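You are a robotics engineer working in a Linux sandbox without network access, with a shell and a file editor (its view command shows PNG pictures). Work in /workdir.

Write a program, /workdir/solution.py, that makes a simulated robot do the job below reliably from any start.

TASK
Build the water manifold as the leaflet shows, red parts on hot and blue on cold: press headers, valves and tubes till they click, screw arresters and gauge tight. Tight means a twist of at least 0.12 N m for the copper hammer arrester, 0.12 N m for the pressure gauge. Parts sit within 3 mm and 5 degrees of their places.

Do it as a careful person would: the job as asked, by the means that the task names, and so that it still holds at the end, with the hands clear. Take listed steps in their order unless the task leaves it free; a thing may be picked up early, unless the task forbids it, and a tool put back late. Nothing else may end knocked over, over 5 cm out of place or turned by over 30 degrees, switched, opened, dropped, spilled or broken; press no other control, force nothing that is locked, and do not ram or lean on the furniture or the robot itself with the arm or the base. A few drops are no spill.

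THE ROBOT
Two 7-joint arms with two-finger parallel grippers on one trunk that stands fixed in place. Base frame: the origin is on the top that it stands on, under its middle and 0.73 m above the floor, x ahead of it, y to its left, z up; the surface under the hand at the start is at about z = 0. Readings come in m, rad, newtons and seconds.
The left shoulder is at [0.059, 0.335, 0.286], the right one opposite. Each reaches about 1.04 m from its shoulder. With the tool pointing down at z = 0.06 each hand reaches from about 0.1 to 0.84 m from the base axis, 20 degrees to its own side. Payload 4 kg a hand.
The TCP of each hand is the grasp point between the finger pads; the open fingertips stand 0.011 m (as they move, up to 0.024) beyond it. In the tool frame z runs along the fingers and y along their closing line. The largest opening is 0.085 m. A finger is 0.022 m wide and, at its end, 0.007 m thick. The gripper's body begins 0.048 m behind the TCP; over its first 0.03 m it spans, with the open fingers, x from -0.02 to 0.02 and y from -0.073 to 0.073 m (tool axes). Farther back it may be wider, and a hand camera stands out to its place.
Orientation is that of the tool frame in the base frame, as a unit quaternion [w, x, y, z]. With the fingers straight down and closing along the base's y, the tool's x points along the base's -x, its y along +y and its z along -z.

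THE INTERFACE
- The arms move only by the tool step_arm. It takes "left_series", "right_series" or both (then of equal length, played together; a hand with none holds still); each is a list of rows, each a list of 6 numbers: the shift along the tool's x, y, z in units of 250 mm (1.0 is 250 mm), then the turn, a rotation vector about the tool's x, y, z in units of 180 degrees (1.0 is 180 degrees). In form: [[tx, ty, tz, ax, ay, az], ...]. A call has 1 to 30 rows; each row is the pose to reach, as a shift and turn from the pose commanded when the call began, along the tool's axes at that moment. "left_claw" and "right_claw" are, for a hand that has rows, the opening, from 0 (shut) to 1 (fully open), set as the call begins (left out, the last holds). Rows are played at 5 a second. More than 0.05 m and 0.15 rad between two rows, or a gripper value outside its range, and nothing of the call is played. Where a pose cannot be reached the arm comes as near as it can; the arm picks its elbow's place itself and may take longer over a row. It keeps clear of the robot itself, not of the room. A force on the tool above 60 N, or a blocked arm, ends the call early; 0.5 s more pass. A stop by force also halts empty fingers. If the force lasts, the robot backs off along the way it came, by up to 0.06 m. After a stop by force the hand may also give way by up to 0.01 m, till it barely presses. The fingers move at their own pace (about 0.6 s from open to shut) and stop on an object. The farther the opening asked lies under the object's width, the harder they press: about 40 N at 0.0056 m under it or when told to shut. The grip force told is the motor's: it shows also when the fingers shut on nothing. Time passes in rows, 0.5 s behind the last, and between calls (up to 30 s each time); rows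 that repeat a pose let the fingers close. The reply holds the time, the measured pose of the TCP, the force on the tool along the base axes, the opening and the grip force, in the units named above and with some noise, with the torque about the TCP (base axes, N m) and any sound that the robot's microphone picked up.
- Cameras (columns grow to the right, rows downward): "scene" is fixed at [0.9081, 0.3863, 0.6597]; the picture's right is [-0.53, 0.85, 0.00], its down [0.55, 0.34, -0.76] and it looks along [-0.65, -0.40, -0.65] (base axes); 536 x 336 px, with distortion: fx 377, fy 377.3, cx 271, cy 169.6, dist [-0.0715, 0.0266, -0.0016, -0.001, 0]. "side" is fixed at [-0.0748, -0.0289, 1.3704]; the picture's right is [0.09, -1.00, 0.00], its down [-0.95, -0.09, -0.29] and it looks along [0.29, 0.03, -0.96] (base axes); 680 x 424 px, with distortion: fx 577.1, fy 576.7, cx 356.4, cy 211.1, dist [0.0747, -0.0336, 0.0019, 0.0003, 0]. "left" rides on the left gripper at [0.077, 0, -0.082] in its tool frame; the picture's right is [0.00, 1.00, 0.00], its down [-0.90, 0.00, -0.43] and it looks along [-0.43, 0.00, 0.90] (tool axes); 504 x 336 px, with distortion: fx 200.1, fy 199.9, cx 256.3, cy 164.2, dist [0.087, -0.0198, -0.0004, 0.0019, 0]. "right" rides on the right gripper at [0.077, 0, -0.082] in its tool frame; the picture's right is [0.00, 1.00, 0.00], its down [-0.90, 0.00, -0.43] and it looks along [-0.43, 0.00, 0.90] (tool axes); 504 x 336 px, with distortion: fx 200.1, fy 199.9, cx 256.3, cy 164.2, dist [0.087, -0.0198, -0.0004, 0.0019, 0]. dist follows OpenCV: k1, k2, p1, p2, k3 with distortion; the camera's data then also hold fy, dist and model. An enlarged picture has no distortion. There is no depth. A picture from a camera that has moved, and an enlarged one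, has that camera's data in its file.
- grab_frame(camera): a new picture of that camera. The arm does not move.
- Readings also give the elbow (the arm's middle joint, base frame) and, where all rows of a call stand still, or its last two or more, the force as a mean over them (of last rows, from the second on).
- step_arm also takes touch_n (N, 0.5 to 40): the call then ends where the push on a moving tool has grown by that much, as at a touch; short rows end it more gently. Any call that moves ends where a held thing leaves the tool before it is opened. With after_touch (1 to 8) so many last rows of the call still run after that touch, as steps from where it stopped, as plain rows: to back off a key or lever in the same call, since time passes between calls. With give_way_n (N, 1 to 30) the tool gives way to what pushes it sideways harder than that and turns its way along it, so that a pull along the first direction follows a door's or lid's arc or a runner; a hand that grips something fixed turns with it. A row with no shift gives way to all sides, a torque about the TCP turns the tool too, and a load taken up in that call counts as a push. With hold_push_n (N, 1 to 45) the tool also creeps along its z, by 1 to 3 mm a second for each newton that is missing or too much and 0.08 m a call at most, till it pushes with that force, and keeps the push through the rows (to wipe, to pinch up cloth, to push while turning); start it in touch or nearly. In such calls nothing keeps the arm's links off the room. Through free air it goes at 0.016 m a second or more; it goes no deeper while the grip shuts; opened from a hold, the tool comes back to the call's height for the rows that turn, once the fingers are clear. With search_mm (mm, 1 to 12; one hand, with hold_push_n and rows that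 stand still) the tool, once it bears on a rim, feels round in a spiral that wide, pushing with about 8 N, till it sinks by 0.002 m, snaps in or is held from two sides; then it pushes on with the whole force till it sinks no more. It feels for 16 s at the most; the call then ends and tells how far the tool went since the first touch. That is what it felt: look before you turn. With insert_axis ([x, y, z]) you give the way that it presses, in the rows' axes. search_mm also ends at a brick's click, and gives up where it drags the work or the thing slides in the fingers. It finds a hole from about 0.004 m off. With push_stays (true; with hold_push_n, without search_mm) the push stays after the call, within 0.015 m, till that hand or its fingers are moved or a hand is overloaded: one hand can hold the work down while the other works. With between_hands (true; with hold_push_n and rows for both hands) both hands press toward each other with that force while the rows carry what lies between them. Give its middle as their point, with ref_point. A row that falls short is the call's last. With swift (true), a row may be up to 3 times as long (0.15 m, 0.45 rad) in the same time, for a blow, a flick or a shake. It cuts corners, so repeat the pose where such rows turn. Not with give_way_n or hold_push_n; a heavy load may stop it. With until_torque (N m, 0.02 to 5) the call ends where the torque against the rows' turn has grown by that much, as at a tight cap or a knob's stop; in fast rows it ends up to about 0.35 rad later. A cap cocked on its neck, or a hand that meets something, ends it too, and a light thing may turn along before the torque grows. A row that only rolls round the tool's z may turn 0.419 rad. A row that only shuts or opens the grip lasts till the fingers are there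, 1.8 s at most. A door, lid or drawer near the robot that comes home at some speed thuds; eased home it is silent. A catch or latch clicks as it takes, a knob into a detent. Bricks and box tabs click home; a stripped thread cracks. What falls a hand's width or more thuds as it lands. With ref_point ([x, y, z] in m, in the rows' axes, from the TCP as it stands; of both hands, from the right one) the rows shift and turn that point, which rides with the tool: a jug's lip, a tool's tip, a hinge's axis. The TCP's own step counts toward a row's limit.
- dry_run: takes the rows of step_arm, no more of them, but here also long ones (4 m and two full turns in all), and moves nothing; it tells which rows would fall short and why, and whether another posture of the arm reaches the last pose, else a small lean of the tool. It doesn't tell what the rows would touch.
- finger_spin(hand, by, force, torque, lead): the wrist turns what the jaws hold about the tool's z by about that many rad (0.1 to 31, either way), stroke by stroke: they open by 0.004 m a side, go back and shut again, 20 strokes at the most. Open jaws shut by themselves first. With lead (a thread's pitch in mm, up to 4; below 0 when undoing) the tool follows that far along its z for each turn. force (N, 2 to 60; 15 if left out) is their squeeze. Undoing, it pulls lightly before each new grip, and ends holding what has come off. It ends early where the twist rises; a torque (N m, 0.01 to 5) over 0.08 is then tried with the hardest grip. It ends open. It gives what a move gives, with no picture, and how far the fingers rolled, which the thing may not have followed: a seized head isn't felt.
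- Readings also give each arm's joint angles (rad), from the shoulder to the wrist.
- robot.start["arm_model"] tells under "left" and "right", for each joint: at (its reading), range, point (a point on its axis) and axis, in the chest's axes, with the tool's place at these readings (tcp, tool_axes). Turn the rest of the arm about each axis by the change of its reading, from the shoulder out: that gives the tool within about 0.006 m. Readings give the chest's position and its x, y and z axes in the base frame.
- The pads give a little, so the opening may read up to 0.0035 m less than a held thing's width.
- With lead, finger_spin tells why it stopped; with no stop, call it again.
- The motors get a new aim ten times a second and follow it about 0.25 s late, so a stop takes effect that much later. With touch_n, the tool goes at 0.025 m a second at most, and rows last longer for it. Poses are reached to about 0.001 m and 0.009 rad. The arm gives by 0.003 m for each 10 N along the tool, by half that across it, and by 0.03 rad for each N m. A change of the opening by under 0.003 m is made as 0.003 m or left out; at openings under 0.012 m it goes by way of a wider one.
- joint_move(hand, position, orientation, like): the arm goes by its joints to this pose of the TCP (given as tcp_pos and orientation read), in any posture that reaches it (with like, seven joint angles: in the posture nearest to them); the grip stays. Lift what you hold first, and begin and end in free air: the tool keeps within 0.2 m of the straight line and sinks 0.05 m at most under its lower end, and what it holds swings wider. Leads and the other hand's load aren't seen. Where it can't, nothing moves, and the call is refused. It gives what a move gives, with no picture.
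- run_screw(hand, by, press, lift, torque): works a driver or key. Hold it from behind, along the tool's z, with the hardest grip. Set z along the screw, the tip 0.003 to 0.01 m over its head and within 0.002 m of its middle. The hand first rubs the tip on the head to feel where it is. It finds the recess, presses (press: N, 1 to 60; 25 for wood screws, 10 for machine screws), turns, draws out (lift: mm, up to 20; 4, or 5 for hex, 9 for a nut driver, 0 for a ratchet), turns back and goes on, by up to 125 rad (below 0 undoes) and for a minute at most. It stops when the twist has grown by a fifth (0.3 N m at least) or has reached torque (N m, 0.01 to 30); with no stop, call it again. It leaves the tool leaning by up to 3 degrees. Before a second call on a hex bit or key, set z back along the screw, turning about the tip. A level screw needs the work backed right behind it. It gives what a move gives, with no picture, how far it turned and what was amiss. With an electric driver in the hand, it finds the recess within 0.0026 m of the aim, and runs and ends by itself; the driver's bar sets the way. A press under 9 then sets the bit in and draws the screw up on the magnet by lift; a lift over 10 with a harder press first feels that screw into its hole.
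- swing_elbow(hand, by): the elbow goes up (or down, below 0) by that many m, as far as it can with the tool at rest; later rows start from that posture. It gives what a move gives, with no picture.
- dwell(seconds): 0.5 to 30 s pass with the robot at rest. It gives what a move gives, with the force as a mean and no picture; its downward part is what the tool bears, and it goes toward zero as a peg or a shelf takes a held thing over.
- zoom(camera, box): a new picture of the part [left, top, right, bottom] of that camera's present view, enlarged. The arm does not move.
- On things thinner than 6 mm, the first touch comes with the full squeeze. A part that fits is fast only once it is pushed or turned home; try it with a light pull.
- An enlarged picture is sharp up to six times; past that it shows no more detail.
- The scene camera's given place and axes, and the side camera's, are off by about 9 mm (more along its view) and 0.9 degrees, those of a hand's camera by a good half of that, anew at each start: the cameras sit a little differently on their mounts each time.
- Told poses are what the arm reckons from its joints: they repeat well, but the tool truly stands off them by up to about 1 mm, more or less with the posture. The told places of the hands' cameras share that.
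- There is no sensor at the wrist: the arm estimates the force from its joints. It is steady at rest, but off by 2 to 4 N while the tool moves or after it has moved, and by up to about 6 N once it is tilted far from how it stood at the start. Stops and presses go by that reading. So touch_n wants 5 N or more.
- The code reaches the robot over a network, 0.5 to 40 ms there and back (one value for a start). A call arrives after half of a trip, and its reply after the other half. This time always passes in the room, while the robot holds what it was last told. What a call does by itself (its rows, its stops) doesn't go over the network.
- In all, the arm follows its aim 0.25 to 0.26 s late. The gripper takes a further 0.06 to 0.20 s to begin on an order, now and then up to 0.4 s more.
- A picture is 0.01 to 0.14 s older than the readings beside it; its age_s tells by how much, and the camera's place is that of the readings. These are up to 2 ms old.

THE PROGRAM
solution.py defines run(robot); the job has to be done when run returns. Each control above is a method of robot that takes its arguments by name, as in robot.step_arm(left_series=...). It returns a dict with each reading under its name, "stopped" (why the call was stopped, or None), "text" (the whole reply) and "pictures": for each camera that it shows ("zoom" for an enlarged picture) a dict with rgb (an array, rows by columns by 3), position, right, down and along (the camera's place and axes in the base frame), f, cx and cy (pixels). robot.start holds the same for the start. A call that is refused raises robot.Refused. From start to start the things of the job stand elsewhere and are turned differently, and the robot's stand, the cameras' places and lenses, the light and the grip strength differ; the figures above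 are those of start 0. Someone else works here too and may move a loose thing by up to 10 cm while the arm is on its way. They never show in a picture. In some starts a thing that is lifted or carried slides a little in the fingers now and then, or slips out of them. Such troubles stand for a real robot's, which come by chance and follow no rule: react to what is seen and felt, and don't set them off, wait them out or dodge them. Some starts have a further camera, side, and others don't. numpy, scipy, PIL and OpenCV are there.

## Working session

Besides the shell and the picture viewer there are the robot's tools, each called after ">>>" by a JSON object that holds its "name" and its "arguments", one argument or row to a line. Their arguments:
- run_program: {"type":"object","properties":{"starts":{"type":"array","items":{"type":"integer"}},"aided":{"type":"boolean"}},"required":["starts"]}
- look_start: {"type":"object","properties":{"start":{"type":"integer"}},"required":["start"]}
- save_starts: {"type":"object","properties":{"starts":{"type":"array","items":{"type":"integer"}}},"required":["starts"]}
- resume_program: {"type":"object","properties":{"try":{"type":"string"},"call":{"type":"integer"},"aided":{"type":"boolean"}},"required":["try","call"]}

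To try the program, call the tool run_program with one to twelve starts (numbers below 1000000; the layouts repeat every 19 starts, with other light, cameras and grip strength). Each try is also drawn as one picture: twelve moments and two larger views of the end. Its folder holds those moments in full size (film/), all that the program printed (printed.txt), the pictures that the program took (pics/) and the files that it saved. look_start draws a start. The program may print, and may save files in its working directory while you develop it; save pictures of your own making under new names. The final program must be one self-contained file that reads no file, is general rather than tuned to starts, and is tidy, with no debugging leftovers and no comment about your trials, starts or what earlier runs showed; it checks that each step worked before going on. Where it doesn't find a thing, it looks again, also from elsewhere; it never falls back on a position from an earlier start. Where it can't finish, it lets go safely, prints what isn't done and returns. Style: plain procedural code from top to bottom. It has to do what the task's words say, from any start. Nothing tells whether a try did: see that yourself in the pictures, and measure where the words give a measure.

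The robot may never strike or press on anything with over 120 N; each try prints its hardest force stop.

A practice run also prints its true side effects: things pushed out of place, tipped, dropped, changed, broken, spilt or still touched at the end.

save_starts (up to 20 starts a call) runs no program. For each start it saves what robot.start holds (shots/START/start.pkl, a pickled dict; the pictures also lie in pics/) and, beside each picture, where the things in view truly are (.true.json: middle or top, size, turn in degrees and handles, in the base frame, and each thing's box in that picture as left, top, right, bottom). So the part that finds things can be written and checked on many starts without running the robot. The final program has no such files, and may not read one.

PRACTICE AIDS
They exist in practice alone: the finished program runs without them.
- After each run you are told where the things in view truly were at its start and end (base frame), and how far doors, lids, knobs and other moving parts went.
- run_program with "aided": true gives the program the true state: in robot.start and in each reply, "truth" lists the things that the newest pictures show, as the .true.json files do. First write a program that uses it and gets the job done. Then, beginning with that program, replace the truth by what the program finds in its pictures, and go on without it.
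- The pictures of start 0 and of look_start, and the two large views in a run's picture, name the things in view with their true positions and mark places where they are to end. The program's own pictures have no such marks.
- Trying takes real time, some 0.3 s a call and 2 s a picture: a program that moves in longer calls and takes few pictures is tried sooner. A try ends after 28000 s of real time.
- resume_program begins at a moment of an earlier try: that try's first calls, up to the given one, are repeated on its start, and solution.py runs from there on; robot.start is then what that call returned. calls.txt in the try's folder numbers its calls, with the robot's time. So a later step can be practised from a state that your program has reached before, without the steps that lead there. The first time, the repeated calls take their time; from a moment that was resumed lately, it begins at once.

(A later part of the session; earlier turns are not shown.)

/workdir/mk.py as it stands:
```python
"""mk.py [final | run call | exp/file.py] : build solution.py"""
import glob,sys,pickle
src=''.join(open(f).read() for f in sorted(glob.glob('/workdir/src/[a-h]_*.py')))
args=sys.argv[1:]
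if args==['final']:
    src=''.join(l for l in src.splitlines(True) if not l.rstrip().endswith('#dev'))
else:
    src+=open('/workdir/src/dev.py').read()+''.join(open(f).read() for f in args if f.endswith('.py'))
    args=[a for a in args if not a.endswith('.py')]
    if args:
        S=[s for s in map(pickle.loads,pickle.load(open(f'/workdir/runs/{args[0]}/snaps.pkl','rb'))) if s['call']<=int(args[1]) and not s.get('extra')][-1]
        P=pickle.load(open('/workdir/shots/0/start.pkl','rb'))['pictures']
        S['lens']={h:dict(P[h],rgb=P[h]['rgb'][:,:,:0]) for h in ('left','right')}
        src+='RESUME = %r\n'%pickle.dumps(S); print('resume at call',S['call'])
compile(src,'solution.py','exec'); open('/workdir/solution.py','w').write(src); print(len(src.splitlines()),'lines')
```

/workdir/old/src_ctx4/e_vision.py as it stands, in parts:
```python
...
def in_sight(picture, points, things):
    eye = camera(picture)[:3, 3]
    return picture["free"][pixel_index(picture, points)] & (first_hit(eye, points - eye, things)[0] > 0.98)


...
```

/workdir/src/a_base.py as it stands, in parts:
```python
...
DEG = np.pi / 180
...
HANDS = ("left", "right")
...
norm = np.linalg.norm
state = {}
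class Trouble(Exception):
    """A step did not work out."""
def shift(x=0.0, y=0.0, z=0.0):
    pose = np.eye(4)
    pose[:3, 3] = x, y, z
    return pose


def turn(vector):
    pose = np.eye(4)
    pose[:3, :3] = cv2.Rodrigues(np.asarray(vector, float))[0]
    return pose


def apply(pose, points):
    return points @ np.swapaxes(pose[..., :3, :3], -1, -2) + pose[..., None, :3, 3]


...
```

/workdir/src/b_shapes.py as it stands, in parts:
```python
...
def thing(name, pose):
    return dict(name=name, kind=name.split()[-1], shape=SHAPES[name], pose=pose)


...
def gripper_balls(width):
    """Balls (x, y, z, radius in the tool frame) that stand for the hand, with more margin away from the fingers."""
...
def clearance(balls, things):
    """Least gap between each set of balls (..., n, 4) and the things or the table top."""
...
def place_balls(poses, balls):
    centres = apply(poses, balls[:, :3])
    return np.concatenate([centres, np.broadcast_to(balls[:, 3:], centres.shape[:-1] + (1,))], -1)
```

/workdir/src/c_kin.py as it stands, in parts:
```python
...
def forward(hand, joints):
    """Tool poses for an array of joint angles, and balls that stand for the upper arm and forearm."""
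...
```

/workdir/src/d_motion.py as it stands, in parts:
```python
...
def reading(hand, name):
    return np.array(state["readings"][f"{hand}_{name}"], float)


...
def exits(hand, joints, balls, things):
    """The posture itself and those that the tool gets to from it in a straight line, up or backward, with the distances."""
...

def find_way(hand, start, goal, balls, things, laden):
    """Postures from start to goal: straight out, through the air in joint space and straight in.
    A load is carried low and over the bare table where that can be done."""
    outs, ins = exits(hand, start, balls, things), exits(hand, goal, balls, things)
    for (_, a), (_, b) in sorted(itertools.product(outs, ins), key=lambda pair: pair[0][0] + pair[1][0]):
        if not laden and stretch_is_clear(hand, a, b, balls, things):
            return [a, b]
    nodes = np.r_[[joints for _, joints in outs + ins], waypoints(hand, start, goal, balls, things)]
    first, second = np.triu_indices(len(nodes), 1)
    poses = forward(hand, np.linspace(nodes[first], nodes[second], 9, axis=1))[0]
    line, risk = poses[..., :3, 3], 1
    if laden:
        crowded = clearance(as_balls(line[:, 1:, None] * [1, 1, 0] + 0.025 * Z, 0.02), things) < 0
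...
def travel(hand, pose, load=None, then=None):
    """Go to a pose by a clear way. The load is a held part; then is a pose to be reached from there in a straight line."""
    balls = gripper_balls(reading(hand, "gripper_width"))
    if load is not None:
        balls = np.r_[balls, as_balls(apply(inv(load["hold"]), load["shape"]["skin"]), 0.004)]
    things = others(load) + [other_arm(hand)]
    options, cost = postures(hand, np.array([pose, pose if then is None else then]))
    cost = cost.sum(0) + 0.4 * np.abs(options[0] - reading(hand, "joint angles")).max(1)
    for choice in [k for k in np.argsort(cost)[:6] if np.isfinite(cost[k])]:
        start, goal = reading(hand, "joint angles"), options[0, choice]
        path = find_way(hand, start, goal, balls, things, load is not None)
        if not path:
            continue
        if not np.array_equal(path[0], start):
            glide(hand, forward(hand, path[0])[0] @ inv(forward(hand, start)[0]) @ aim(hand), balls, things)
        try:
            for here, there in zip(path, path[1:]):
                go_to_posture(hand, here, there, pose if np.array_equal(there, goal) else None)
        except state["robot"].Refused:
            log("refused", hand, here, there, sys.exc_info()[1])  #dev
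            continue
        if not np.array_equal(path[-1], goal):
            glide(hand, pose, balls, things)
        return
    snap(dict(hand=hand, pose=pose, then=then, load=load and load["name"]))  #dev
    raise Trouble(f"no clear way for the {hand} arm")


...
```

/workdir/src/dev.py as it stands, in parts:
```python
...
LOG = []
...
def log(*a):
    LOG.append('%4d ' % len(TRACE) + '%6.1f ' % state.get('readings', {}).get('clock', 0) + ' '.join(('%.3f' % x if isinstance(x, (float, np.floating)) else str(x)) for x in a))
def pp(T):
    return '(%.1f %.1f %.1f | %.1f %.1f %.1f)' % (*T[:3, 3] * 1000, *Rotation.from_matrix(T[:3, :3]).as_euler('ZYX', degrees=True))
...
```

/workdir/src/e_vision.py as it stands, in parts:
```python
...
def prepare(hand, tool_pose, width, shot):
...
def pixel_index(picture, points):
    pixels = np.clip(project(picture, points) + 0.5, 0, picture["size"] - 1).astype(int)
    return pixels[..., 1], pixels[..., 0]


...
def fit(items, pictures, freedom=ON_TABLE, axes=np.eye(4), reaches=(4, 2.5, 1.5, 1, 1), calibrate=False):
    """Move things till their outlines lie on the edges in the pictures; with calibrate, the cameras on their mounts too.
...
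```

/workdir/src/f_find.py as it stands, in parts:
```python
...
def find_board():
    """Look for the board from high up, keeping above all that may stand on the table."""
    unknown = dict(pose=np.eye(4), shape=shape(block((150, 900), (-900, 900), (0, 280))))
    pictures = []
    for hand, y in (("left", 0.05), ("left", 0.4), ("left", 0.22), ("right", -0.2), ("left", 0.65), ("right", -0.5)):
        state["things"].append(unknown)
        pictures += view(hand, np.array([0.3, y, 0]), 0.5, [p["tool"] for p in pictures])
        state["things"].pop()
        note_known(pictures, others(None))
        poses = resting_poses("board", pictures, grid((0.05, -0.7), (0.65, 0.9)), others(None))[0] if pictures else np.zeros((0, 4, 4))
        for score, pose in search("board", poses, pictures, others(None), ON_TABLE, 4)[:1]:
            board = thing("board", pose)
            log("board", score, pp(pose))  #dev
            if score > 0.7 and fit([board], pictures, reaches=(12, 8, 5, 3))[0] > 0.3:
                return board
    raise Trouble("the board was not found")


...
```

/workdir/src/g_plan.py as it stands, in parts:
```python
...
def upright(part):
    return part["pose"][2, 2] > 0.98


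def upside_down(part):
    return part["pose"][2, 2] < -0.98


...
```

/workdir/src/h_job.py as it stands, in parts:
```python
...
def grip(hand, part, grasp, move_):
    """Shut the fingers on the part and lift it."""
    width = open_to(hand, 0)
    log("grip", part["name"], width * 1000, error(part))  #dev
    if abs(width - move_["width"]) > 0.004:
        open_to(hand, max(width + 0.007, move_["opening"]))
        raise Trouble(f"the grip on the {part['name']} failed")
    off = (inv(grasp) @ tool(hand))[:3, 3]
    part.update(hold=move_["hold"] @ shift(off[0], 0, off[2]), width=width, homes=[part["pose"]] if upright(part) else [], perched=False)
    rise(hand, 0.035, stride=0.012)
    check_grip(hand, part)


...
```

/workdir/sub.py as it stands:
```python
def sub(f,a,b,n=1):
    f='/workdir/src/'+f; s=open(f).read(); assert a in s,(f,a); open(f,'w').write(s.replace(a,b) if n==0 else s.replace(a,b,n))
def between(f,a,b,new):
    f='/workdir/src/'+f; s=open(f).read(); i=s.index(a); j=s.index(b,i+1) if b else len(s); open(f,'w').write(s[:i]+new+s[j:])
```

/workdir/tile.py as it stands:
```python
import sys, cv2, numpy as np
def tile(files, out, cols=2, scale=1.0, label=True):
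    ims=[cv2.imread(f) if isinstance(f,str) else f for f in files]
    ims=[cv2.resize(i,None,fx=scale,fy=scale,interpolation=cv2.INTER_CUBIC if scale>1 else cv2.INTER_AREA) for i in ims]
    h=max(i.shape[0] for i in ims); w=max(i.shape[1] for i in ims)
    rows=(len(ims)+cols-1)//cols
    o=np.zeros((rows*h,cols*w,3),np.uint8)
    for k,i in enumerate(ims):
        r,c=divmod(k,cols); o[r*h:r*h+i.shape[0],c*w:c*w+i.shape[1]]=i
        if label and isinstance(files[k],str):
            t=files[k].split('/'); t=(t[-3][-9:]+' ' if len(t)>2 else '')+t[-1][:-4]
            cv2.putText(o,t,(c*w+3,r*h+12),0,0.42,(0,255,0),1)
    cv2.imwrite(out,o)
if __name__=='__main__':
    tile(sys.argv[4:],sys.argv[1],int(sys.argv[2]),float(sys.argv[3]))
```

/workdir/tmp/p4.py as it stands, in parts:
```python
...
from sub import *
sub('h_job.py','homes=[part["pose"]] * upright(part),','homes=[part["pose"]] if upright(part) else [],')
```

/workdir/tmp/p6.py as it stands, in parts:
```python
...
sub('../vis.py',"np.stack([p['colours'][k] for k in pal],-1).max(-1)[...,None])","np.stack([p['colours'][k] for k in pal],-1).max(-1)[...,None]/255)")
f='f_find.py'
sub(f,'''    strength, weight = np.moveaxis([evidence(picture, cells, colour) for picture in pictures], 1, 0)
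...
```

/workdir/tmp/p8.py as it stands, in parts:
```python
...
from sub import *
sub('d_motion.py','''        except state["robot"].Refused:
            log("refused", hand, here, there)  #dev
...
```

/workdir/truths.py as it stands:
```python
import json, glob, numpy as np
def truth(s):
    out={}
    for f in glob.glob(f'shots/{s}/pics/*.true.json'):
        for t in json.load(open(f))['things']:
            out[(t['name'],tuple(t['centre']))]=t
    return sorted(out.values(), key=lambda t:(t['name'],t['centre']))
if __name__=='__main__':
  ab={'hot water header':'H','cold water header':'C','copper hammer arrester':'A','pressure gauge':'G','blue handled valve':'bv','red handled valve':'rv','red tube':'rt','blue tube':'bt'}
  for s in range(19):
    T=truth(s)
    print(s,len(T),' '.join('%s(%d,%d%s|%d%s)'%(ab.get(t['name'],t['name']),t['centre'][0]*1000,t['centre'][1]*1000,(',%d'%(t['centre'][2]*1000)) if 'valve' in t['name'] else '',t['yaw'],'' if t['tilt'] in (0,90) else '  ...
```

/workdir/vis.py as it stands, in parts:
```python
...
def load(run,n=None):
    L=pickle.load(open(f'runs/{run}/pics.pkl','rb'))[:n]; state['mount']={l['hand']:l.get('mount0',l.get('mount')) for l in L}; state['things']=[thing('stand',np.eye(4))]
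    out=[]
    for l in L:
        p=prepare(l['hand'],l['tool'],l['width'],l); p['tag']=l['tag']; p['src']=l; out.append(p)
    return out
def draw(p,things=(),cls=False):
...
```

```bash
cd /workdir && cut -c1-220 runs/022_start18/log.txt | tail -22; tail -32 runs/022_start18/trace.txt | cut -c1-220
```

```text
   5   11.1 board 0.852 (338.0 354.6 0.0 | 85.4 0.0 0.0)
  42   71.3 found blue rack 0.613 (298.3 110.5 0.0 | -0.6 0.0 0.0) [   0.83    0.74 1000.  ]
  42   71.3 found arrester 0.613 (249.0 183.0 13.5 | -92.2 90.0 -86.9) [  0.84   0.73 521.  ]
  42   71.3 found arrester 0.517 (88.5 569.9 13.4 | -77.5 90.0 -179.0) [  0.78   0.66 366.  ]
  42   71.3 found red valve 0.574 (99.9 529.7 12.6 | 21.6 17.0 90.0) [   0.85    0.67 1230.  ]
  42   71.3 found blue valve 0.459 (240.8 18.6 12.6 | -179.8 17.0 90.0) [  0.69   0.67 213.  ]
  42   71.3 survey (333.4 362.4 0.0 | 86.0 0.0 -0.0) ['(78.5 3.2 -83.1 | 90.0 0.1 -25.4)', '(74.4 4.1 -81.0 | 92.7 1.0 -23.7)'] {'red rack': 1, 'blue rack': 0, 'arrester': 0, 'blue header': 1, 'red header': 1, 'red valve
  73  158.2 found gauge 0.345 (486.0 81.7 0.0 | -11.1 -0.0 0.0) [  0.75   0.46 443.  ]
  73  158.2 survey (333.2 362.7 0.0 | 85.8 0.0 0.0) ['(78.6 3.1 -82.6 | 89.9 0.1 -25.4)', '(74.3 3.9 -81.3 | 92.6 1.0 -23.7)'] {'red rack': 1, 'blue rack': 0, 'arrester': 0, 'blue header': 1, 'red header': 1, 'red valve'
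 111  264.4 found blue valve 0.338 (462.8 231.1 12.6 | -80.3 17.0 90.0) [   0.68    0.5  2432.  ]
 111  264.4 survey (332.8 363.6 0.0 | 86.1 0.0 0.0) ['(78.7 3.4 -82.9 | 90.0 0.1 -25.4)', '(74.9 2.7 -80.7 | 91.8 0.9 -24.0)'] {'red rack': 1, 'blue rack': 0, 'arrester': 0, 'blue header': 1, 'red header': 1, 'red valve'
  82  213.9 joint_ l  (179.3 382.9 173.3 | 0.0 30.0 -179.9) F[-0.3, 1.5, 1.7] w85.3  
  83 zoom pic 46
  84 zoom pic 47
  85  216.9 joint_ l  (127.3 222.9 173.4 | -40.0 29.9 179.8) F[3.1, 0.4, 0.2] w85.3  
  86 zoom pic 48
  87 zoom pic 49
  88  221.6 joint_ l  (-94.4 214.2 150.6 | -40.5 29.4 179.0) F[1.3, 1.3, 1.1] w85.3  
  89  230.4 joint_ l  (-111.0 265.0 182.7 | 100.1 0.1 -179.9) F[1.1, 1.1, 0.8] w85.3  
  90 zoom pic 50
  91 zoom pic 51
  92  234.6 joint_ l  (206.5 225.4 224.9 | 175.3 -3.0 -178.2) F[0.7, 1.1, 1.2] w85.3  
  93  236.1 joint_ l  (311.8 212.4 183.1 | -160.0 -0.2 179.8) F[-0.6, 1.0, 0.3] w85.3  
  94 zoom pic 52
  95 zoom pic 53
  96 zoom pic 54
  97  244.2 joint_ l  (175.2 623.1 404.3 | 68.7 0.1 179.9) F[-0.9, 0.0, 0.8] w85.3  
  98  248.6 joint_ r  (628.4 -411.5 332.6 | -81.6 8.0 -163.4) F[0.8, 1.9, 0.3] w85.3  
  99  253.5 joint_ r  (548.6 282.3 178.1 | -100.1 30.1 180.0) F[-1.0, 1.0, 0.4] w85.3  
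 100 zoom pic 55
 101 zoom pic 56
 102  256.3 joint_ r  (572.3 207.3 188.1 | -120.2 15.1 -179.9) F[1.5, 2.5, 0.6] w85.3  
 103 zoom pic 57
 104 zoom pic 58
 105  258.6 joint_ r  (720.7 183.9 176.8 | -140.0 30.0 -180.0) F[1.0, 1.6, 1.7] w85.3  
 106 zoom pic 59
 107 zoom pic 60
 108  264.4 joint_ r  (327.3 207.7 185.2 | 0.1 -0.2 180.0) F[-0.2, 1.5, -1.3] w85.3  
 109 zoom pic 61
 110 zoom pic 62
 111 zoom pic 63
 112  298.8 joint_ r  (534.3 -371.3 328.8 | -35.1 2.0 -175.3) F[0.7, 1.4, 0.1] w85.3  
 113  302.9 joint_ r  (175.7 -622.7 403.7 | -68.7 -0.2 -179.9) F[0.8, 1.0, 0.2] w85.3  
```

```bash
cd /workdir && grep -h "refused" runs/022_*/log.txt | cut -c1-420 | head -12; grep -c refused runs/022_*/log.txt; grep -h "spin" runs/022_*/log.txt | cut -c1-200; grep -h "straighten\|fingertips\|searched" runs/022_*/log.txt | cut -c1-200
```

```text
 511 1458.5 refused right [ 1.18   0.548 -0.316  2.244 -0.44  -0.305  0.76 ] [ 1.258  0.577 -0.1    1.998 -1.14   0.555 -0.454] it found no way there; nothing moved
 317  934.2 refused left [ 0.754  0.901 -0.475  2.183  0.469  1.107  2.78 ] [ 1.117  0.585 -0.117  2.271  0.372  0.99   0.068] it found no way there; nothing moved
 317  934.2 refused left [ 0.754  0.901 -0.475  2.183  0.469  1.107  2.78 ] [ 0.819  0.657 -0.527  2.259  0.54   1.098 -0.19 ] it found no way there; nothing moved
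 317  934.2 refused left [ 0.754  0.901 -0.475  2.183  0.469  1.107  2.78 ] [ 0.819  0.657 -0.527  2.259  0.54   1.099 -0.19 ] it found no way there; nothing moved
 371 1132.2 refused right [ 1.297  1.239 -0.051  0.74  -0.129  1.84  -0.265] [ 1.036  1.153 -0.084  0.86  -0.409  1.859  2.547] it found no way there; nothing moved
 371 1132.2 refused right [ 1.297  1.239 -0.051  0.74  -0.129  1.84  -0.265] [ 0.865  1.228 -0.617  0.845 -0.028  1.807  2.31 ] it found no way there; nothing moved
 371 1132.2 refused right [ 1.297  1.239 -0.051  0.74  -0.129  1.84  -0.265] [ 1.134  1.15   0.189  0.867 -0.595  1.917  2.656] it found no way there; nothing moved
 127  340.2 refused right [ 0.054  0.508 -0.311  2.395 -1.211 -0.248 -2.15 ] [ 0.074  0.336  0.029  2.074 -0.405  0.664 -2.335] it found no way there; nothing moved
 127  340.2 refused right [ 0.054  0.508 -0.311  2.395 -1.211 -0.248 -2.15 ] [ 0.294  0.57   0.082  1.888 -0.543  0.63  -2.373] it found no way there; nothing moved
 127  340.2 refused right [ 0.054  0.508 -0.311  2.395 -1.211 -0.248 -2.15 ] [ 0.135  0.322  0.053  2.086 -0.345  0.631 -2.437] it found no way there; nothing moved
 127  340.2 refused right [ 0.054  0.508 -0.311  2.395 -1.211 -0.248 -2.15 ] [-0.029  0.394 -0.01   2.005 -0.464  0.794 -2.199] it found no way there; nothing moved
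 127  340.2 refused right [ 0.054  0.508 -0.311  2.395 -1.211 -0.248 -2.15 ] [ 0.193  0.318  0.077  2.083 -0.275  0.624 -2.549] it found no way there; nothing moved
runs/022_start12/log.txt:0
runs/022_start13/log.txt:1
runs/022_start18/log.txt:0
runs/022_start2/log.txt:0
runs/022_start6/log.txt:6
runs/022_start9/log.txt:6
 103  281.5 spin None 14.312 (327.1 116.6 105.5 | -145.6 -0.1 179.9)
 104  320.1 spin the twist at the wrist rose to the torque asked for 4.276 (327.1 116.9 105.0 | 5.6 0.1 -179.8)
 137  444.1 spin None 13.265 (327.6 172.1 152.8 | -130.2 -0.1 179.7)
 138  483.3 spin the twist at the wrist rose to the torque asked for 5.603 (326.8 172.3 151.6 | -41.8 0.1 -179.8)
 188  664.2 spin None 16.232 (241.7 143.9 153.5 | 59.7 0.8 179.8)
 189  690.0 spin the twist at the wrist rose to the torque asked for 2.496 (242.7 143.5 152.6 | 142.1 0.4 -179.4)
 155  417.7 spin None 13.963 (327.7 117.4 103.4 | -140.2 0.4 179.4)
 156  457.7 spin the twist at the wrist rose to the torque asked for 4.712 (328.3 117.5 102.3 | -4.2 0.6 -178.9)
 202  644.2 spin None 15.359 (327.7 172.4 152.2 | -130.0 0.6 179.2)
 203  679.7 spin the twist at the wrist rose to the torque asked for 3.368 (327.2 172.4 151.5 | 24.0 -0.0 -179.4)
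 237  809.2 spin None 15.184 (242.1 145.6 150.7 | 59.7 0.6 -179.4)
 238  845.0 spin the twist at the wrist rose to the torque asked for 3.368 (242.5 145.1 149.3 | -158.8 -0.6 179.9)
 103  275.0 spin None 17.977 (328.1 -83.5 103.1 | -146.0 0.2 -179.6)
 104  298.0 spin the twist at the wrist rose to the torque asked for 0.750 (328.2 -83.5 103.1 | -20.5 -0.2 179.8)
 121  391.2 spin None 17.977 (327.9 -28.3 151.1 | -160.2 0.4 -179.5)
 122  414.2 spin the twist at the wrist rose to the torque asked for 0.733 (327.7 -28.5 150.6 | 26.4 -0.4 179.8)
 159  555.0 spin None 17.977 (241.6 -56.2 151.8 | -130.2 0.3 -179.2)
 160  578.2 spin the twist at the wrist rose to the torque asked for 0.541 (241.9 -55.9 152.0 | 61.5 -0.1 179.7)
 100  274.0 spin None 15.533 (328.0 -33.6 104.5 | -170.2 -0.3 -179.7)
 101  310.2 spin the twist at the wrist rose to the torque asked for 3.142 (328.2 -33.2 104.3 | -6.7 -0.1 178.7)
 133  437.4 spin None 16.406 (328.4 21.2 152.5 | -160.5 -0.1 179.6)
 134  463.1 spin the twist at the wrist rose to the torque asked for 2.496 (328.3 20.9 152.3 | -71.2 0.5 -179.9)
 166  577.4 spin None 13.963 (242.1 -5.9 152.4 | -140.3 0.0 -179.7)
 167  615.6 spin the twist at the wrist rose to the torque asked for 4.712 (242.5 -6.0 151.2 | -6.8 -0.2 179.9)
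 114  284.5 spin None 15.184 (327.6 -83.0 103.0 | 179.9 -0.1 -179.8)
 115  321.4 spin the twist at the wrist rose to the torque asked for 3.368 (328.1 -82.9 103.1 | -37.7 0.1 180.0)
 149  470.4 spin None 17.977 (328.0 -28.0 151.1 | -159.9 0.3 -179.5)
 150  493.6 spin the twist at the wrist rose to the torque asked for 0.716 (328.1 -27.9 150.8 | 25.3 -0.1 179.8)
 184  651.6 spin None 16.406 (242.0 -55.4 153.3 | -100.3 0.0 -179.8)
 185  678.7 spin the twist at the wrist rose to the torque asked for 2.443 (241.9 -55.4 152.2 | -12.1 -0.2 179.7)
 234  789.2 fingertips 0.347
 309  941.5 fingertips 0.645
 384 1123.9 fingertips -0.444
 798 2198.4 straighten -4.891 None [0.37 0.02 0.24]
 805 2206.2 straighten -4.189 None [-0.36 -0.12  0.22]
 812 2215.2 fingertips 0.754
 296 1011.3 fingertips -0.654
 354 1129.2 fingertips 0.646
 413 1234.6 fingertips -0.657
 630 1688.5 fingertips 0.742
  84  169.7 fingertips 0.745
 158  489.9 searched (1.5 -1.4 5.2 | 0.2 -0.4 -0.1)
 199  657.4 fingertips 0.753
  99  208.2 searched (1.3 -0.9 8.3 | -0.2 0.1 -0.5)
 306  915.2 fingertips 0.524
 343 1071.1 searched (0.7 2.5 -0.9 | -0.2 -0.3 -0.3)
  76  159.1 fingertips 0.552
 525 1398.0 fingertips 0.652
 576 1496.2 fingertips 0.644
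```

```bash
cd /workdir && cat t8.py | head -40; python - <<'E'
exec(open('/workdir/vis.py').read())
P=load('022_start18',2)
B=thing('board',shift(0.338,0.3546)@turn(Z*85.4*DEG))
ims=[draw(p,[B]) for p in P]
cv2.imwrite('tmp/o.png',np.hstack(ims)); print(ims[0].shape)
E
```

```text
"""offline survey on a run's first pictures"""
exec(open('/workdir/show.py').read().split("if __name__")[0])
VERBOSE='v' in sys.argv
for run in [a for a in sys.argv[1:] if '_' in a]:
    s=int(run.split('start')[1]); LOG.clear()
    L=pickle.load(open(f'runs/{run}/pics.pkl','rb')); M=picmap(run)
    end=[int(l.split()[0]) for l in open(f'runs/{run}/log.txt') if ' survey ' in l][0]
    L=L[:max(v for k,v in M.items() if k<=end)+1]
    state['mount']={h:[l['mount'] for l in L if l['hand']==h][0] for h in HANDS}; state['things']=[thing('stand',np.eye(4))]
    P=[prepare(l['hand'],l['tool'],l['width'],l) for l in L]; first=[k for k,l in enumerate(L) if len(l['known'])>1][0]
    it=iter([P[k:k+2] for k in range(0,first,2)])
    view=lambda *a: next(it,[]); rounds=iter([P[first:],[],[]]); look_round=lambda *a: next(rounds)
    t0=time.time(); survey(); print(run,'%.0fs'%(time.time()-t0)); 
    print(' '.join('%s%s %s'%(l.split()[3][0],l.split()[4][0],l.split('(')[0].split()[-1][:4]) if 'found' in l else '\n'+l[:230]+'\n' for l in LOG))
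(332, 504, 3)
```

View /workdir/tmp/o.png

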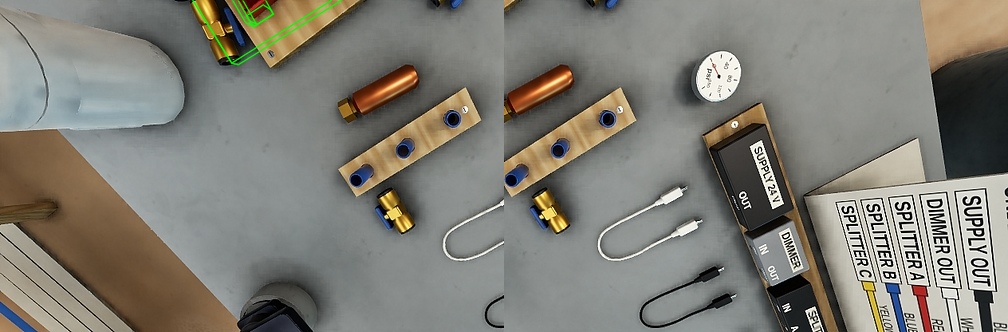

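```bash
cd /workdir && grep -A2 -B2 "^ 127 \|^ 128 " runs/022_start9/log.txt | cut -c1-170 | grep -v refused; sed -n 125,131p runs/022_start9/trace.txt | cut -c1-150; echo; grep "^ 31[0-9] \|^ 32[0-9] " runs/022_start6/log.txt | cut -c1-170 | grep -v refused; sed -n 315,321p runs/022_start6/trace.txt | cut -c1-150; echo; sed -n 369,374p runs/022_start6/trace.txt | cut -c1-150; grep refused runs/022_start9/log.txt | tail -1 | cut -c1-200; cat > tmp/q.py <<'E'
exec(open('/workdir/vis.py').read())
import re
state['things']=[thing('stand',np.eye(4))]
for f in sorted(glob.glob('runs/022_*/log.txt')):
  for l in open(f):
    if 'refused' in l:
        h=l.split()[3]; a,b=[np.array(x.split(),float) for x in re.findall(r'\[([^\]]*)\]',l)]
        J=np.linspace(a,b,9); P,L=forward(h,J); B=place_balls(P,gripper_balls(0.04))
        g=clearance(B,state['things'])
        d=(norm(B[:,:,None,:3]-L[:,None,:4,:3],axis=-1)-B[:,:,None,3]-0.046).min((1,2))
        gl=clearance(L[:,4:],state['things'])
        print(f[9:16],l.split()[0],'stand',(g*1000).round(),'upper',(d*1000).round(),'fore',(gl*1000).round().min())
E
python tmp/q.py
```

```text
 123  334.9 measure arrester 0.935 0.728 (-0.0 -1.6 0.1 | -0.0 -0.0 -1.1) E[0.6 0.2 0.4 y-87 t90 z[-2, 29]]
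 126  339.1 grip arrester 26.400 E[0.6 0.2 0.4 y-87 t90 z[-2, 29]]
 131  368.1 set down arrester -0.255
 133  371.4 move arrester place right 0.142 (465.4 -232.9 99.0 | 100.0 0.0 180.0) -> (328.0 -27.3 52.0 | -30.0 0.0 0.0)
 125  338.0 step_a r {'touch_n': 8} (428.6 -244.0 28.7 | -177.2 19.9 179.9) F[-1.3, 0.5, -0.3] w41.3  
 126  339.1 step_a r {'right_claw': 0.0} (428.6 -244.1 28.8 | -177.2 19.9 179.9) F[-0.9, 0.3, 0.4] w26.4  
 127  340.2 step_a r  (429.1 -244.2 64.1 | -177.2 20.1 179.9) F[-1.6, 1.2, -0.5] w26.4  
 128  359.7 joint_ r  (437.4 -236.7 149.9 | -149.2 19.1 -153.9) F[-0.9, 1.4, 0.7] w26.4  
 129  363.2 joint_ r  (454.5 -223.9 75.3 | -122.9 -38.4 -135.7) F[-1.4, 1.0, 0.5] w26.4  
 130  366.1 joint_ r  (462.7 -217.2 60.6 | -79.8 -69.9 179.7) F[-0.2, 2.5, 2.4] w26.4  
 131  368.1 step_a r {'touch_n': 8} (463.0 -217.9 35.4 | -80.2 -70.3 -179.9) F[0.0, 1.5, 1.9] w26.4 stopped in row 2 (right hand): the force on the to

 313  928.9 measure red valve 0.915 0.904 (0.4 0.1 0.5 | -0.0 -0.3 0.1) E[0.8 -0.1 -0.2 y15 t90 z[-7, 28]]
 316  933.1 grip red valve 38.100 E[0.8 -0.1 -0.2 y15 t90 z[-7, 28]]
 317  934.2 TROUBLE no clear way for the left arm
 323 1034.4 set down red valve 0.353
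 325 1036.8 move red valve place left 0.237 (466.3 320.8 45.0 | 10.0 0.0 180.0) -> (242.4 49.2 52.0 | 180.0 0.0 -0.0)
 329 1041.8 measure red valve 0.899 0.870 (-1.1 -0.4 -0.0 | -0.8 0.0 -0.0) E[-0.4 -0.2 0.0 y11 t0 z[0, 60]]
 315  932.0 step_a l {'touch_n': 8} (156.1 249.4 25.5 | 104.9 -49.8 -179.9) F[-0.3, -2.3, -2.3] w52.4  
 316  933.1 step_a l {'left_claw': 0.0} (156.2 249.3 25.6 | 105.0 -50.0 -180.0) F[-0.9, -2.1, -2.5] w38.1  
 317  934.2 step_a l  (156.3 249.3 60.4 | 104.9 -49.8 -179.9) F[-1.1, -3.2, -3.5] w38.1  
 318 1017.3 step_a l  (156.3 249.2 80.2 | 104.9 -49.8 -179.9) F[-0.8, -2.0, -3.7] w38.1  
 319 1023.0 joint_ l  (207.9 288.0 100.2 | -110.4 5.5 132.7) F[0.7, -2.7, -0.3] w38.1  
 320 1024.7 joint_ l  (318.5 288.4 125.3 | -110.2 5.5 132.5) F[0.0, -1.8, -0.4] w38.1  
 321 1030.5 joint_ l  (369.3 327.7 124.8 | 26.5 39.7 179.6) F[0.4, -0.6, 0.5] w38.1  

 369 1129.9 step_a r {'touch_n': 8} (137.0 160.3 26.8 | 60.3 40.2 179.8) F[-0.3, 1.3, -1.6] w52.4  
 370 1131.1 step_a r {'right_claw': 0.0} (136.9 160.4 26.8 | 60.4 40.0 179.9) F[-0.2, 1.3, -2.1] w38.1  
 371 1132.2 step_a r  (136.6 160.2 61.9 | 60.3 40.2 179.8) F[0.4, 0.1, -2.9] w38.1  
 372 1154.6 joint_ r  (110.6 116.8 84.8 | 146.6 -17.0 -130.8) F[1.6, 0.5, -4.2] w38.1  
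 373 1157.4 joint_ r  (61.1 148.8 75.2 | -153.2 -50.1 -179.9) F[0.8, -0.7, -2.3] w38.1  
 374 1158.2 joint_ r  (60.7 148.4 68.5 | -153.4 -50.2 -179.8) F[-0.8, 0.7, -1.6] w38.1  
 498 1330.2 refused right [ 1.279  1.26  -0.065  0.689 -0.117  1.866 -0.269] [ 1.006  1.155 -0.086  1.067 -0.529  1.576  2.484] it found no way there; nothing moved
start13 511 stand [22. 27. 33. 36. 38. 38. 39. 41. 44.] upper [141. 147. 152. 158. 163. 169. 174. 180. 185.] fore 17.0
start6/ 317 stand [42. 39. 39. 42. 49. 50. 50. 50. 50.] upper [129. 123. 124. 135. 138. 137. 136. 134. 133.] fore 50.0
start6/ 317 stand [42. 39. 39. 42. 49. 50. 50. 50. 50.] upper [129. 121. 123. 133. 136. 134. 132. 129. 127.] fore 50.0
start6/ 317 stand [42. 39. 39. 42. 49. 50. 50. 50. 50.] upper [129. 121. 123. 133. 136. 134. 132. 129. 127.] fore 50.0
start6/ 371 stand [32. 34. 33. 34. 25. 38. 50. 50. 50.] upper [201. 200. 200. 200. 200. 199. 199. 185. 176.] fore 39.0
start6/ 371 stand [32. 35. 33. 36. 26. 37. 50. 50. 50.] upper [201. 200. 200. 199. 199. 199. 198. 196. 184.] fore 39.0
start6/ 371 stand [32. 34. 32. 34. 25. 38. 50. 50. 50.] upper [201. 200. 200. 199. 199. 198. 192. 176. 169.] fore 39.0
start9/ 127 stand [43. 50. 50. 50. 50. 50. 50. 50. 50.] upper [109. 119. 130. 138. 145. 152. 159. 167. 174.] fore 50.0
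start9/ 127 stand [43. 45. 48. 50. 50. 50. 50. 50. 50.] upper [109. 125. 138. 150. 161. 172. 183. 192. 198.] fore 50.0
start9/ 127 stand [43. 50. 50. 50. 50. 50. 50. 50. 50.] upper [109. 119. 129. 137. 144. 151. 158. 165. 172.] fore 50.0
start9/ 127 stand [43. 50. 50. 50. 50. 50. 50. 50. 50.] upper [109. 121. 133. 142. 150. 159. 168. 177. 185.] fore 50.0
start9/ 127 stand [43. 50. 50. 50. 50. 50. 50. 50. 50.] upper [109. 119. 129. 137. 144. 152. 159. 166. 173.] fore 50.0
start9/ 498 stand [41. 34. 28. 27. 28. 29. 32. 40. 50.] upper [198. 201. 204. 207. 208. 210. 211. 211. 211.] fore 48.0
```

```bash
cd /workdir && awk '$1>=770 && $1<=816' runs/022_start12/log.txt | cut -c1-170; sed -n 793,808p runs/022_start12/trace.txt | cut -c1-130
```

```text
 770 2153.5 grip red valve 38.000 E[-0.0 0.6 -0.2 y166 t90 z[-7, 28]]
 774 2165.4 set down red valve -0.047
 776 2167.9 move red valve place left 7.153 (467.4 446.2 58.1 | -0.0 8.0 180.0) -> (242.0 309.2 52.0 | 179.9 0.0 -0.0)
 781 2173.8 measure red valve 0.850 0.737 (-1.8 -0.3 -0.0 | -5.5 -0.0 -0.0) E[1.0 0.1 0.0 y-89 t0 z[0, 60]]
 784 2178.2 grip red valve 25.200 E[1.0 0.1 0.0 y-89 t0 z[0, 60]]
 789 2188.0 hold [0.79 0.69 0.59] (0.0 -0.0 0.0 | 0.0 0.0 0.0) E[0.5 0.1 -0.3 y-84 t0 z[90, 151]]
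 789 2188.0 seat red header 0.859 (-0.5 0.1 -0.0 | -0.0 0.0 -0.0) E[-0.7 -0.2 -0.5 y-90 t0 z[18, 69]]
 791 2190.8 touch red valve (-0.2 0.3 1.7 | 0.1 -0.2 0.0)
 794 2193.3 measure red valve 0.859 0.451 (0.4 -0.0 -0.0 | 4.9 -0.0 0.0) E[-1.1 -0.2 -1.0 y-83 t0 z[53, 113]]
 798 2198.4 straighten -4.891 None [0.37 0.02 0.24]
 801 2200.8 measure red valve 0.862 0.452 (-0.0 -0.0 -0.0 | 4.2 -0.0 -0.0) E[-1.1 -1.1 -1.0 y-87 t0 z[53, 113]]
 805 2206.2 straighten -4.189 None [-0.36 -0.12  0.22]
 808 2208.7 measure red valve 0.857 0.442 (0.2 0.1 -0.0 | 1.5 -0.0 -0.0) E[-1.4 -0.8 -1.0 y-91 t0 z[53, 113]]
 812 2215.2 fingertips 0.754
 813 2217.2 pressed 38 snap (241.2 308.8 136.0 | 0.1 0.1 -179.9) [-9.2  2.5 36.2]
 815 2218.8 fastened red valve True E[-0.7 -0.7 -0.0 y-91 t0 z[52, 112]]
 815 2218.8 move blue tube place left 0.301 (298.6 -88.0 78.6 | 29.2 -0.0 -180.0) -> (328.0 227.5 94.0 | 29.8 -0.0 -0.0)
 793 2193.3 step_a l  (243.7 309.4 157.6 | -0.1 7.8 -179.9) F[-2.2, -0.1, 0.0] w39.9  
 794 zoom pic 204
 795 2194.2 step_a l  (242.4 309.6 155.8 | 4.7 8.3 179.6) F[-1.9, 0.0, 0.6] w39.9  
 796 2196.6 step_a l {'touch_n': 8} (243.5 309.8 110.0 | 4.9 7.9 -179.9) F[-0.4, -0.2, -0.4] w39.9  
 797 2197.7 step_a l {'left_claw': 0.0} (243.5 309.8 109.7 | 4.9 7.9 -179.9) F[-0.5, -0.6, -0.5] w25.2  
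 798 2198.4 step_a l  (243.4 309.7 109.7 | 0.0 7.9 -179.9) F[-0.2, -1.4, -0.8] w25.2  
 799 2199.4 step_a l {'left_claw': 0.464} (243.4 309.7 109.7 | 0.0 7.9 -179.9) F[-0.1, -1.3, -0.9] w39.3  
 800 2200.8 step_a l  (243.7 309.4 156.4 | 0.0 7.8 -179.9) F[-2.6, 2.9, -0.8] w39.3  
 801 zoom pic 205
 802 2201.9 step_a l  (243.4 309.4 156.3 | 3.9 7.9 -179.8) F[-2.2, 2.1, -1.0] w39.3  
 803 2204.3 step_a l {'touch_n': 8} (242.9 309.5 109.4 | 3.9 8.1 -180.0) F[-0.4, 1.7, -0.1] w39.3  
 804 2205.4 step_a l {'left_claw': 0.0} (242.8 309.5 109.5 | 3.9 8.1 -180.0) F[-0.5, 1.6, 0.3] w25.2  
 805 2206.2 step_a l  (242.7 309.5 109.5 | -0.2 8.1 -179.9) F[-1.4, 2.5, -0.2] w25.2  
 806 2207.3 step_a l {'left_claw': 0.464} (242.7 309.5 109.5 | -0.2 8.1 -179.9) F[-1.5, 2.5, -0.4] w39.3  
 807 2208.7 step_a l  (242.8 309.2 156.7 | -0.2 8.0 -179.9) F[-0.7, 1.1, -0.3] w39.3  
 808 zoom pic 206
```

```bash
cd /workdir && for s in 9 12 13; do echo == $s; grep -B1 "TROUBLE" runs/022_start$s/log.txt | grep -v "^--" | cut -c1-130 | grep -v TROUBLE | cut -c1-60 > /dev/null; grep "TROUBLE\|sightings\|found again" runs/022_start$s/log.txt | cut -c1-190; done
```

```text
== 9
 212  745.9 TROUBLE the right arm was stopped on its way: stopped (right hand): the held thing left the tool; the commanded pose is now the measured one
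 222  760.3 sightings [(np.float64(0.7), False, 'E[0.2 0.2 -0.2 y96 t90 z[-7, 28]]')]
 222  760.3 found again blue valve False (433.7 -115.2 12.6 | -83.6 17.0 -90.0) E[0.2 0.2 -0.2 y96 t90 z[-7, 28]]
 276  870.4 TROUBLE the right arm was stopped on its way: stopped (right hand): the held thing left the tool; the commanded pose is now the measured one
 286  886.0 sightings [(np.float64(0.73), False, 'E[0.1 -0.4 -0.2 y37 t90 z[-7, 28]]')]
 286  886.0 found again blue valve False (177.2 -144.2 12.6 | 37.3 17.0 90.0) E[0.1 -0.4 -0.2 y37 t90 z[-7, 28]]
 417 1149.7 TROUBLE the left arm was stopped on its way: stopped (left hand): the held thing left the tool; the commanded pose is now the measured one
 427 1158.0 sightings [(np.float64(0.63), True, 'E[-1.0 1.0 0.8 y14 t86 z[-1, 41]]')]
 427 1158.0 found again red valve True (196.0 241.5 25.1 | -100.7 85.9 -24.3) E[-1.0 1.0 0.8 y14 t86 z[-1, 41]]
 435 1203.3 TROUBLE the left arm was stopped on its way: stopped (left hand): the held thing left the tool; the commanded pose is now the measured one
 445 1215.5 sightings [(np.float64(0.77), False, 'E[-0.7 0.6 -0.1 y-144 t90 z[-7, 28]]')]
 445 1215.5 found again red valve False (141.6 297.5 12.7 | -144.3 17.0 -90.0) E[-0.7 0.6 -0.1 y-144 t90 z[-7, 28]]
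 454 1242.2 TROUBLE the left arm was stopped on its way: stopped (left hand): the held thing left the tool; the commanded pose is now the measured one
 465 1259.8 sightings [(np.float64(0.74), False, 'E[-0.1 0.0 -0.2 y154 t90 z[-7, 28]]')]
 465 1259.8 found again red valve False (149.5 122.6 12.7 | -25.7 17.0 -90.0) E[-0.1 0.0 -0.2 y154 t90 z[-7, 28]]
== 12
 337  997.6 TROUBLE the left arm was stopped on its way: stopped (left hand): the held thing left the tool; the commanded pose is now the measured one
 347 1015.0 sightings [(np.float64(0.66), True, 'E[-0.6 -0.5 0.3 y62 t90 z[-4, 40]]')]
 347 1015.0 found again red valve True (416.0 270.9 12.6 | 60.3 -69.5 91.3) E[-0.6 -0.5 0.3 y62 t90 z[-4, 40]]
 399 1155.1 TROUBLE the red valve slipped out of the fingers
 410 1167.2 sightings []
 426 1216.1 sightings [(np.float64(0.29), True, 'E[-0.5 0.3 -0.4 y90 t180 z[52, 112]]')]
 435 1247.8 sightings []
 477 1356.2 sightings [(np.float64(0.3), True, 'E[-0.4 0.2 0.0 y90 t180 z[52, 112]]')]
 486 1394.0 sightings []
 523 1498.9 sightings [(np.float64(0.3), True, 'E[-0.4 0.2 0.0 y90 t180 z[52, 112]]')]
 533 1542.2 sightings []
 576 1649.1 sightings [(np.float64(0.31), True, 'E[-0.3 0.2 0.1 y90 t180 z[52, 112]]')]
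 585 1697.0 sightings [(np.float64(0.28), True, 'E[-0.9 0.8 0.6 y90 t180 z[52, 112]]')]
 585 1697.0 found again red valve True (241.3 200.1 112.7 | -179.9 0.2 -179.5) E[-0.9 0.8 0.6 y90 t180 z[52, 112]]
 642 1883.4 TROUBLE the red valve slipped out of the fingers
 652 1898.5 sightings [(np.float64(0.57), True, 'E[0.2 -0.5 0.4 y126 t90 z[0, 38]]')]
 652 1898.5 found again red valve True (458.8 232.0 25.6 | -51.4 87.4 -87.7) E[0.2 -0.5 0.4 y126 t90 z[0, 38]]
 720 2050.1 TROUBLE the right arm was stopped on its way: stopped (right hand): the held thing left the tool; the commanded pose is now the measured one
 730 2061.2 sightings [(np.float64(0.81), False, 'E[-0.9 0.1 -0.2 y-40 t90 z[-7, 28]]')]
 730 2061.2 found again red valve False (472.8 441.9 12.7 | -40.1 17.0 90.0) E[-0.9 0.1 -0.2 y-40 t90 z[-7, 28]]
== 13
  96  236.7 TROUBLE the right arm was stopped on its way: stopped (right hand): the held thing left the tool; the commanded pose is now the measured one
 106  250.8 sightings [(np.float64(0.74), False, 'E[0.5 0.7 -0.5 y99 t0 z[0, 51]]')]
 106  250.8 found again red header False (421.5 72.7 -0.0 | -171.0 0.0 -0.0) E[0.5 0.7 -0.5 y99 t0 z[0, 51]]
 113  273.4 TROUBLE the red header slipped out of the fingers
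 123  287.8 sightings [(np.float64(0.71), False, 'E[-0.4 1.4 -0.5 y98 t0 z[0, 51]]'), (np.float64(0.71), False, 'E[-0.4 1.4 -0.5 y98 t0 z[0, 51]]')]
 123  287.8 found again red header False (421.6 72.4 -0.0 | -172.1 -0.0 0.0) E[-0.4 1.4 -0.5 y98 t0 z[0, 51]]
 252  908.9 TROUBLE the left arm was stopped on its way: stopped (left hand): the held thing left the tool; the commanded pose is now the measured one
 262  923.8 sightings [(np.float64(0.68), True, 'E[-0.7 -0.3 -1.1 y-11 t127 z[-4, 68]]')]
 262  923.8 found again blue valve True (350.2 -21.1 8.2 | 57.7 -46.6 28.3) E[-0.7 -0.3 -1.1 y-11 t127 z[-4, 68]]
 368 1158.2 TROUBLE the left arm was stopped on its way: stopped (left hand): the held thing left the tool; the commanded pose is now the measured one
 378 1170.8 sightings [(np.float64(0.65), False, 'E[-0.0 0.7 -0.2 y-50 t90 z[-7, 28]]')]
 378 1170.8 found again blue valve False (382.6 21.0 12.6 | 129.5 17.0 90.0) E[-0.0 0.7 -0.2 y-50 t90 z[-7, 28]]
```

```bash
cd /workdir && python - <<'E'
from sub import *
sub('h_job.py','homes=[part["pose"]] if upright(part) else []','homes=[part["pose"]] * int(upright(part) or upside_down(part))')
sub('f_find.py','''            log("board", score, pp(pose))  #dev
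            if score > 0.7 and fit([board], pictures, reaches=(12, 8, 5, 3))[0] > 0.3:
''','''            in_sight = np.any([picture["free"][pixel_index(picture, apply(pose, board["shape"]["skin"]))] for picture in pictures], axis=0)
            log("board", score, in_sight.mean(), pp(pose))  #dev
            if score > 0.7 and in_sight.mean() > 0.85 and fit([board], pictures, reaches=(12, 8, 5, 3))[0] > 0.3:
''')
sub('d_motion.py','''def find_way(hand, start, goal, balls, things, laden):
    """Postures from start to goal: straight out, through the air in joint space and straight in.
    A load is carried low and over the bare table where that can be done."""
    outs, ins = exits(hand, start, balls, things), exits(hand, goal, balls, things)
''','''def find_way(hand, start, goal, balls, things, laden, further):
    """Postures from start to goal: straight out (by some steps further, if asked), through the air in joint space and straight in.
    A load is carried low and over the bare table where that can be done."""
    outs, ins = (ways[min(further, len(ways) - 1):] for ways in (exits(hand, end, balls, things) for end in (start, goal)))
''')
between('d_motion.py','    for choice in [k for k in np.argsort(cost)[:6]','        if not path:','''    choices, refusals = [k for k in np.argsort(cost)[:6] if np.isfinite(cost[k])], 0
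    while choices:
        choice = choices.pop(0)
        start, goal = reading(hand, "joint angles"), options[0, choice]
        path = find_way(hand, start, goal, balls, things, load is not None, min(refusals, 2))
''')
sub('d_motion.py','''sys.exc_info()[1])  #dev
''','''sys.exc_info()[1])  #dev
            refusals += 1
            choices += [choice] * (refusals < 4)
''')
E
cat > tmp/q.py <<'E'
exec(open('/workdir/vis.py').read())
for run in sorted(os.path.basename(r) for r in glob.glob('runs/022_*')+glob.glob('runs/019_*')):
    if not os.path.exists(f'runs/{run}/pics.pkl'): continue
    L=pickle.load(open(f'runs/{run}/pics.pkl','rb')); first=[k for k,l in enumerate(L) if len(l['known'])>1][0]; L=L[:first]
    state['mount']={h:L[0]['mount'] for h in HANDS}; state['things']=[thing('stand',np.eye(4))]; LOG.clear()
    P=[prepare(l['hand'],l['tool'],l['width'],l) for l in L]
    it=iter([P[k:k+2] for k in range(0,first,2)])
    def view(*a):
        r=next(it,None)
        if r is None: state['things'].pop(); raise Trouble('more views')
        return r
    try: find_board(); r='ok'
    except Trouble as e: r=e
    print(run,r,[l[12:] for l in LOG])
E
python tmp/q.py
```

```text
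019_start0 ok ['board 0.914 1.000 (291.3 23.7 0.0 | 0.3 0.0 0.0)']
019_start15 ok ['board 0.886 1.000 (288.0 430.0 0.0 | -0.3 0.0 0.0)']
019_start2 ok ['board 0.898 1.000 (281.0 25.0 0.0 | 1.2 0.0 0.0)']
019_start4 ok ['board 0.894 1.000 (281.0 24.0 0.0 | 0.3 0.0 0.0)']
019_start9 ok ['board 0.885 1.000 (283.7 29.0 0.0 | 0.8 0.0 0.0)']
022_start12 ok ['board 0.923 1.000 (292.4 228.9 0.0 | -0.2 0.0 0.0)']
022_start13 ok ['board 0.730 0.139 (310.9 336.2 0.0 | 69.9 0.0 0.0)', 'board 0.796 1.000 (276.7 233.0 0.0 | 0.2 0.0 0.0)']
022_start18 more views ['board 0.852 0.082 (338.0 354.6 0.0 | 85.4 0.0 0.0)']
022_start2 ok ['board 0.898 1.000 (281.0 25.0 0.0 | 1.2 0.0 0.0)']
022_start6 ok ['board 0.820 1.000 (291.4 76.9 0.0 | -1.0 0.0 0.0)']
022_start9 ok ['board 0.885 1.000 (283.7 29.0 0.0 | 0.8 0.0 0.0)']
```

```bash
cd /workdir && python - <<'E'
from sub import *
sub('f_find.py','if score > 0.7 and in_sight','if score > 0.62 and in_sight')
E
python mk.py && timeout 500 python mock.py 6 2 0.01 2>&1 | tail -4
```

```text
1786 lines
Trying again: the blue tube slipped out of the fingers
Stopped: the red tube could not be mounted
Not done: red tube 1, red tube 2, red tube 3
6 1014 calls 14 done 411s
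```

```bash
cd /workdir && grep "move \|TROUBLE\|found again\|fastened" tmp/mock6.txt | tail -34 | cut -c1-170 | awk 'NR<=14 || NR>30'
```

```text
 640 1106.0 found again blue tube False (159.7 -29.0 8.0 | -102.4 90.0 0.0) 
 640 1106.0 move blue tube place right 0.220 (360.0 -238.0 78.7 | -0.0 0.0 180.0) -> (328.0 77.0 94.0 | 60.0 0.0 0.0)
 661 1142.0 fastened blue tube True 
 661 1142.0 move blue tube place left 1.048 (240.0 -238.0 78.7 | 180.0 0.0 180.0) -> (328.0 132.0 94.0 | 60.0 0.0 0.0)
 684 1182.0 fastened blue tube True 
 684 1182.0 move blue tube table left 2.961 (147.3 -85.4 29.1 | -102.4 20.0 -180.0) -> (165.0 -153.0 0.0 | 180.0 0.0 0.0)
 698 1208.0 move blue tube place left 0.468 (165.0 -153.0 72.7 | -30.0 0.0 180.0) -> (328.0 187.0 94.0 | 150.0 0.0 0.0)
 721 1248.0 fastened blue tube True 
 721 1248.0 move red tube place left 2.763 (241.8 393.0 78.5 | 30.0 8.0 180.0) -> (242.0 49.5 94.0 | 30.0 0.0 0.0)
 745 1290.0 fastened red tube False 
 745 1290.0 move red tube table left 9.024 (242.0 49.5 166.7 | -60.0 0.0 180.0) -> (195.0 -153.0 90.1 | 0.0 0.0 180.0)
 758 1314.0 move red tube table left 12.557 (195.0 -153.0 72.8 | 30.0 0.0 180.0) -> (195.0 -153.0 90.1 | 0.0 0.0 180.0)
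 770 1336.0 move red tube table left 16.757 (195.0 -153.0 72.8 | 30.0 0.0 180.0) -> (195.0 -153.0 90.1 | 0.0 0.0 180.0)
 781 1356.0 move red tube table left 20.957 (195.0 -153.0 72.8 | 30.0 0.0 180.0) -> (195.0 -153.0 90.1 | 0.0 0.0 180.0)
 968 1696.0 move red tube table left 92.357 (195.0 -153.0 72.8 | 30.0 0.0 180.0) -> (195.0 -153.0 90.1 | 0.0 0.0 180.0)
 979 1716.0 move red tube table left 96.557 (195.0 -153.0 72.8 | 30.0 0.0 180.0) -> (195.0 -153.0 90.1 | 0.0 0.0 180.0)
 990 1736.0 move red tube table left 100.757 (195.0 -153.0 72.8 | 30.0 0.0 180.0) -> (195.0 -153.0 90.1 | 0.0 0.0 180.0)
1001 1756.0 move red tube table left 104.957 (195.0 -153.0 72.8 | 30.0 0.0 180.0) -> (195.0 -153.0 90.1 | 0.0 0.0 180.0)
```

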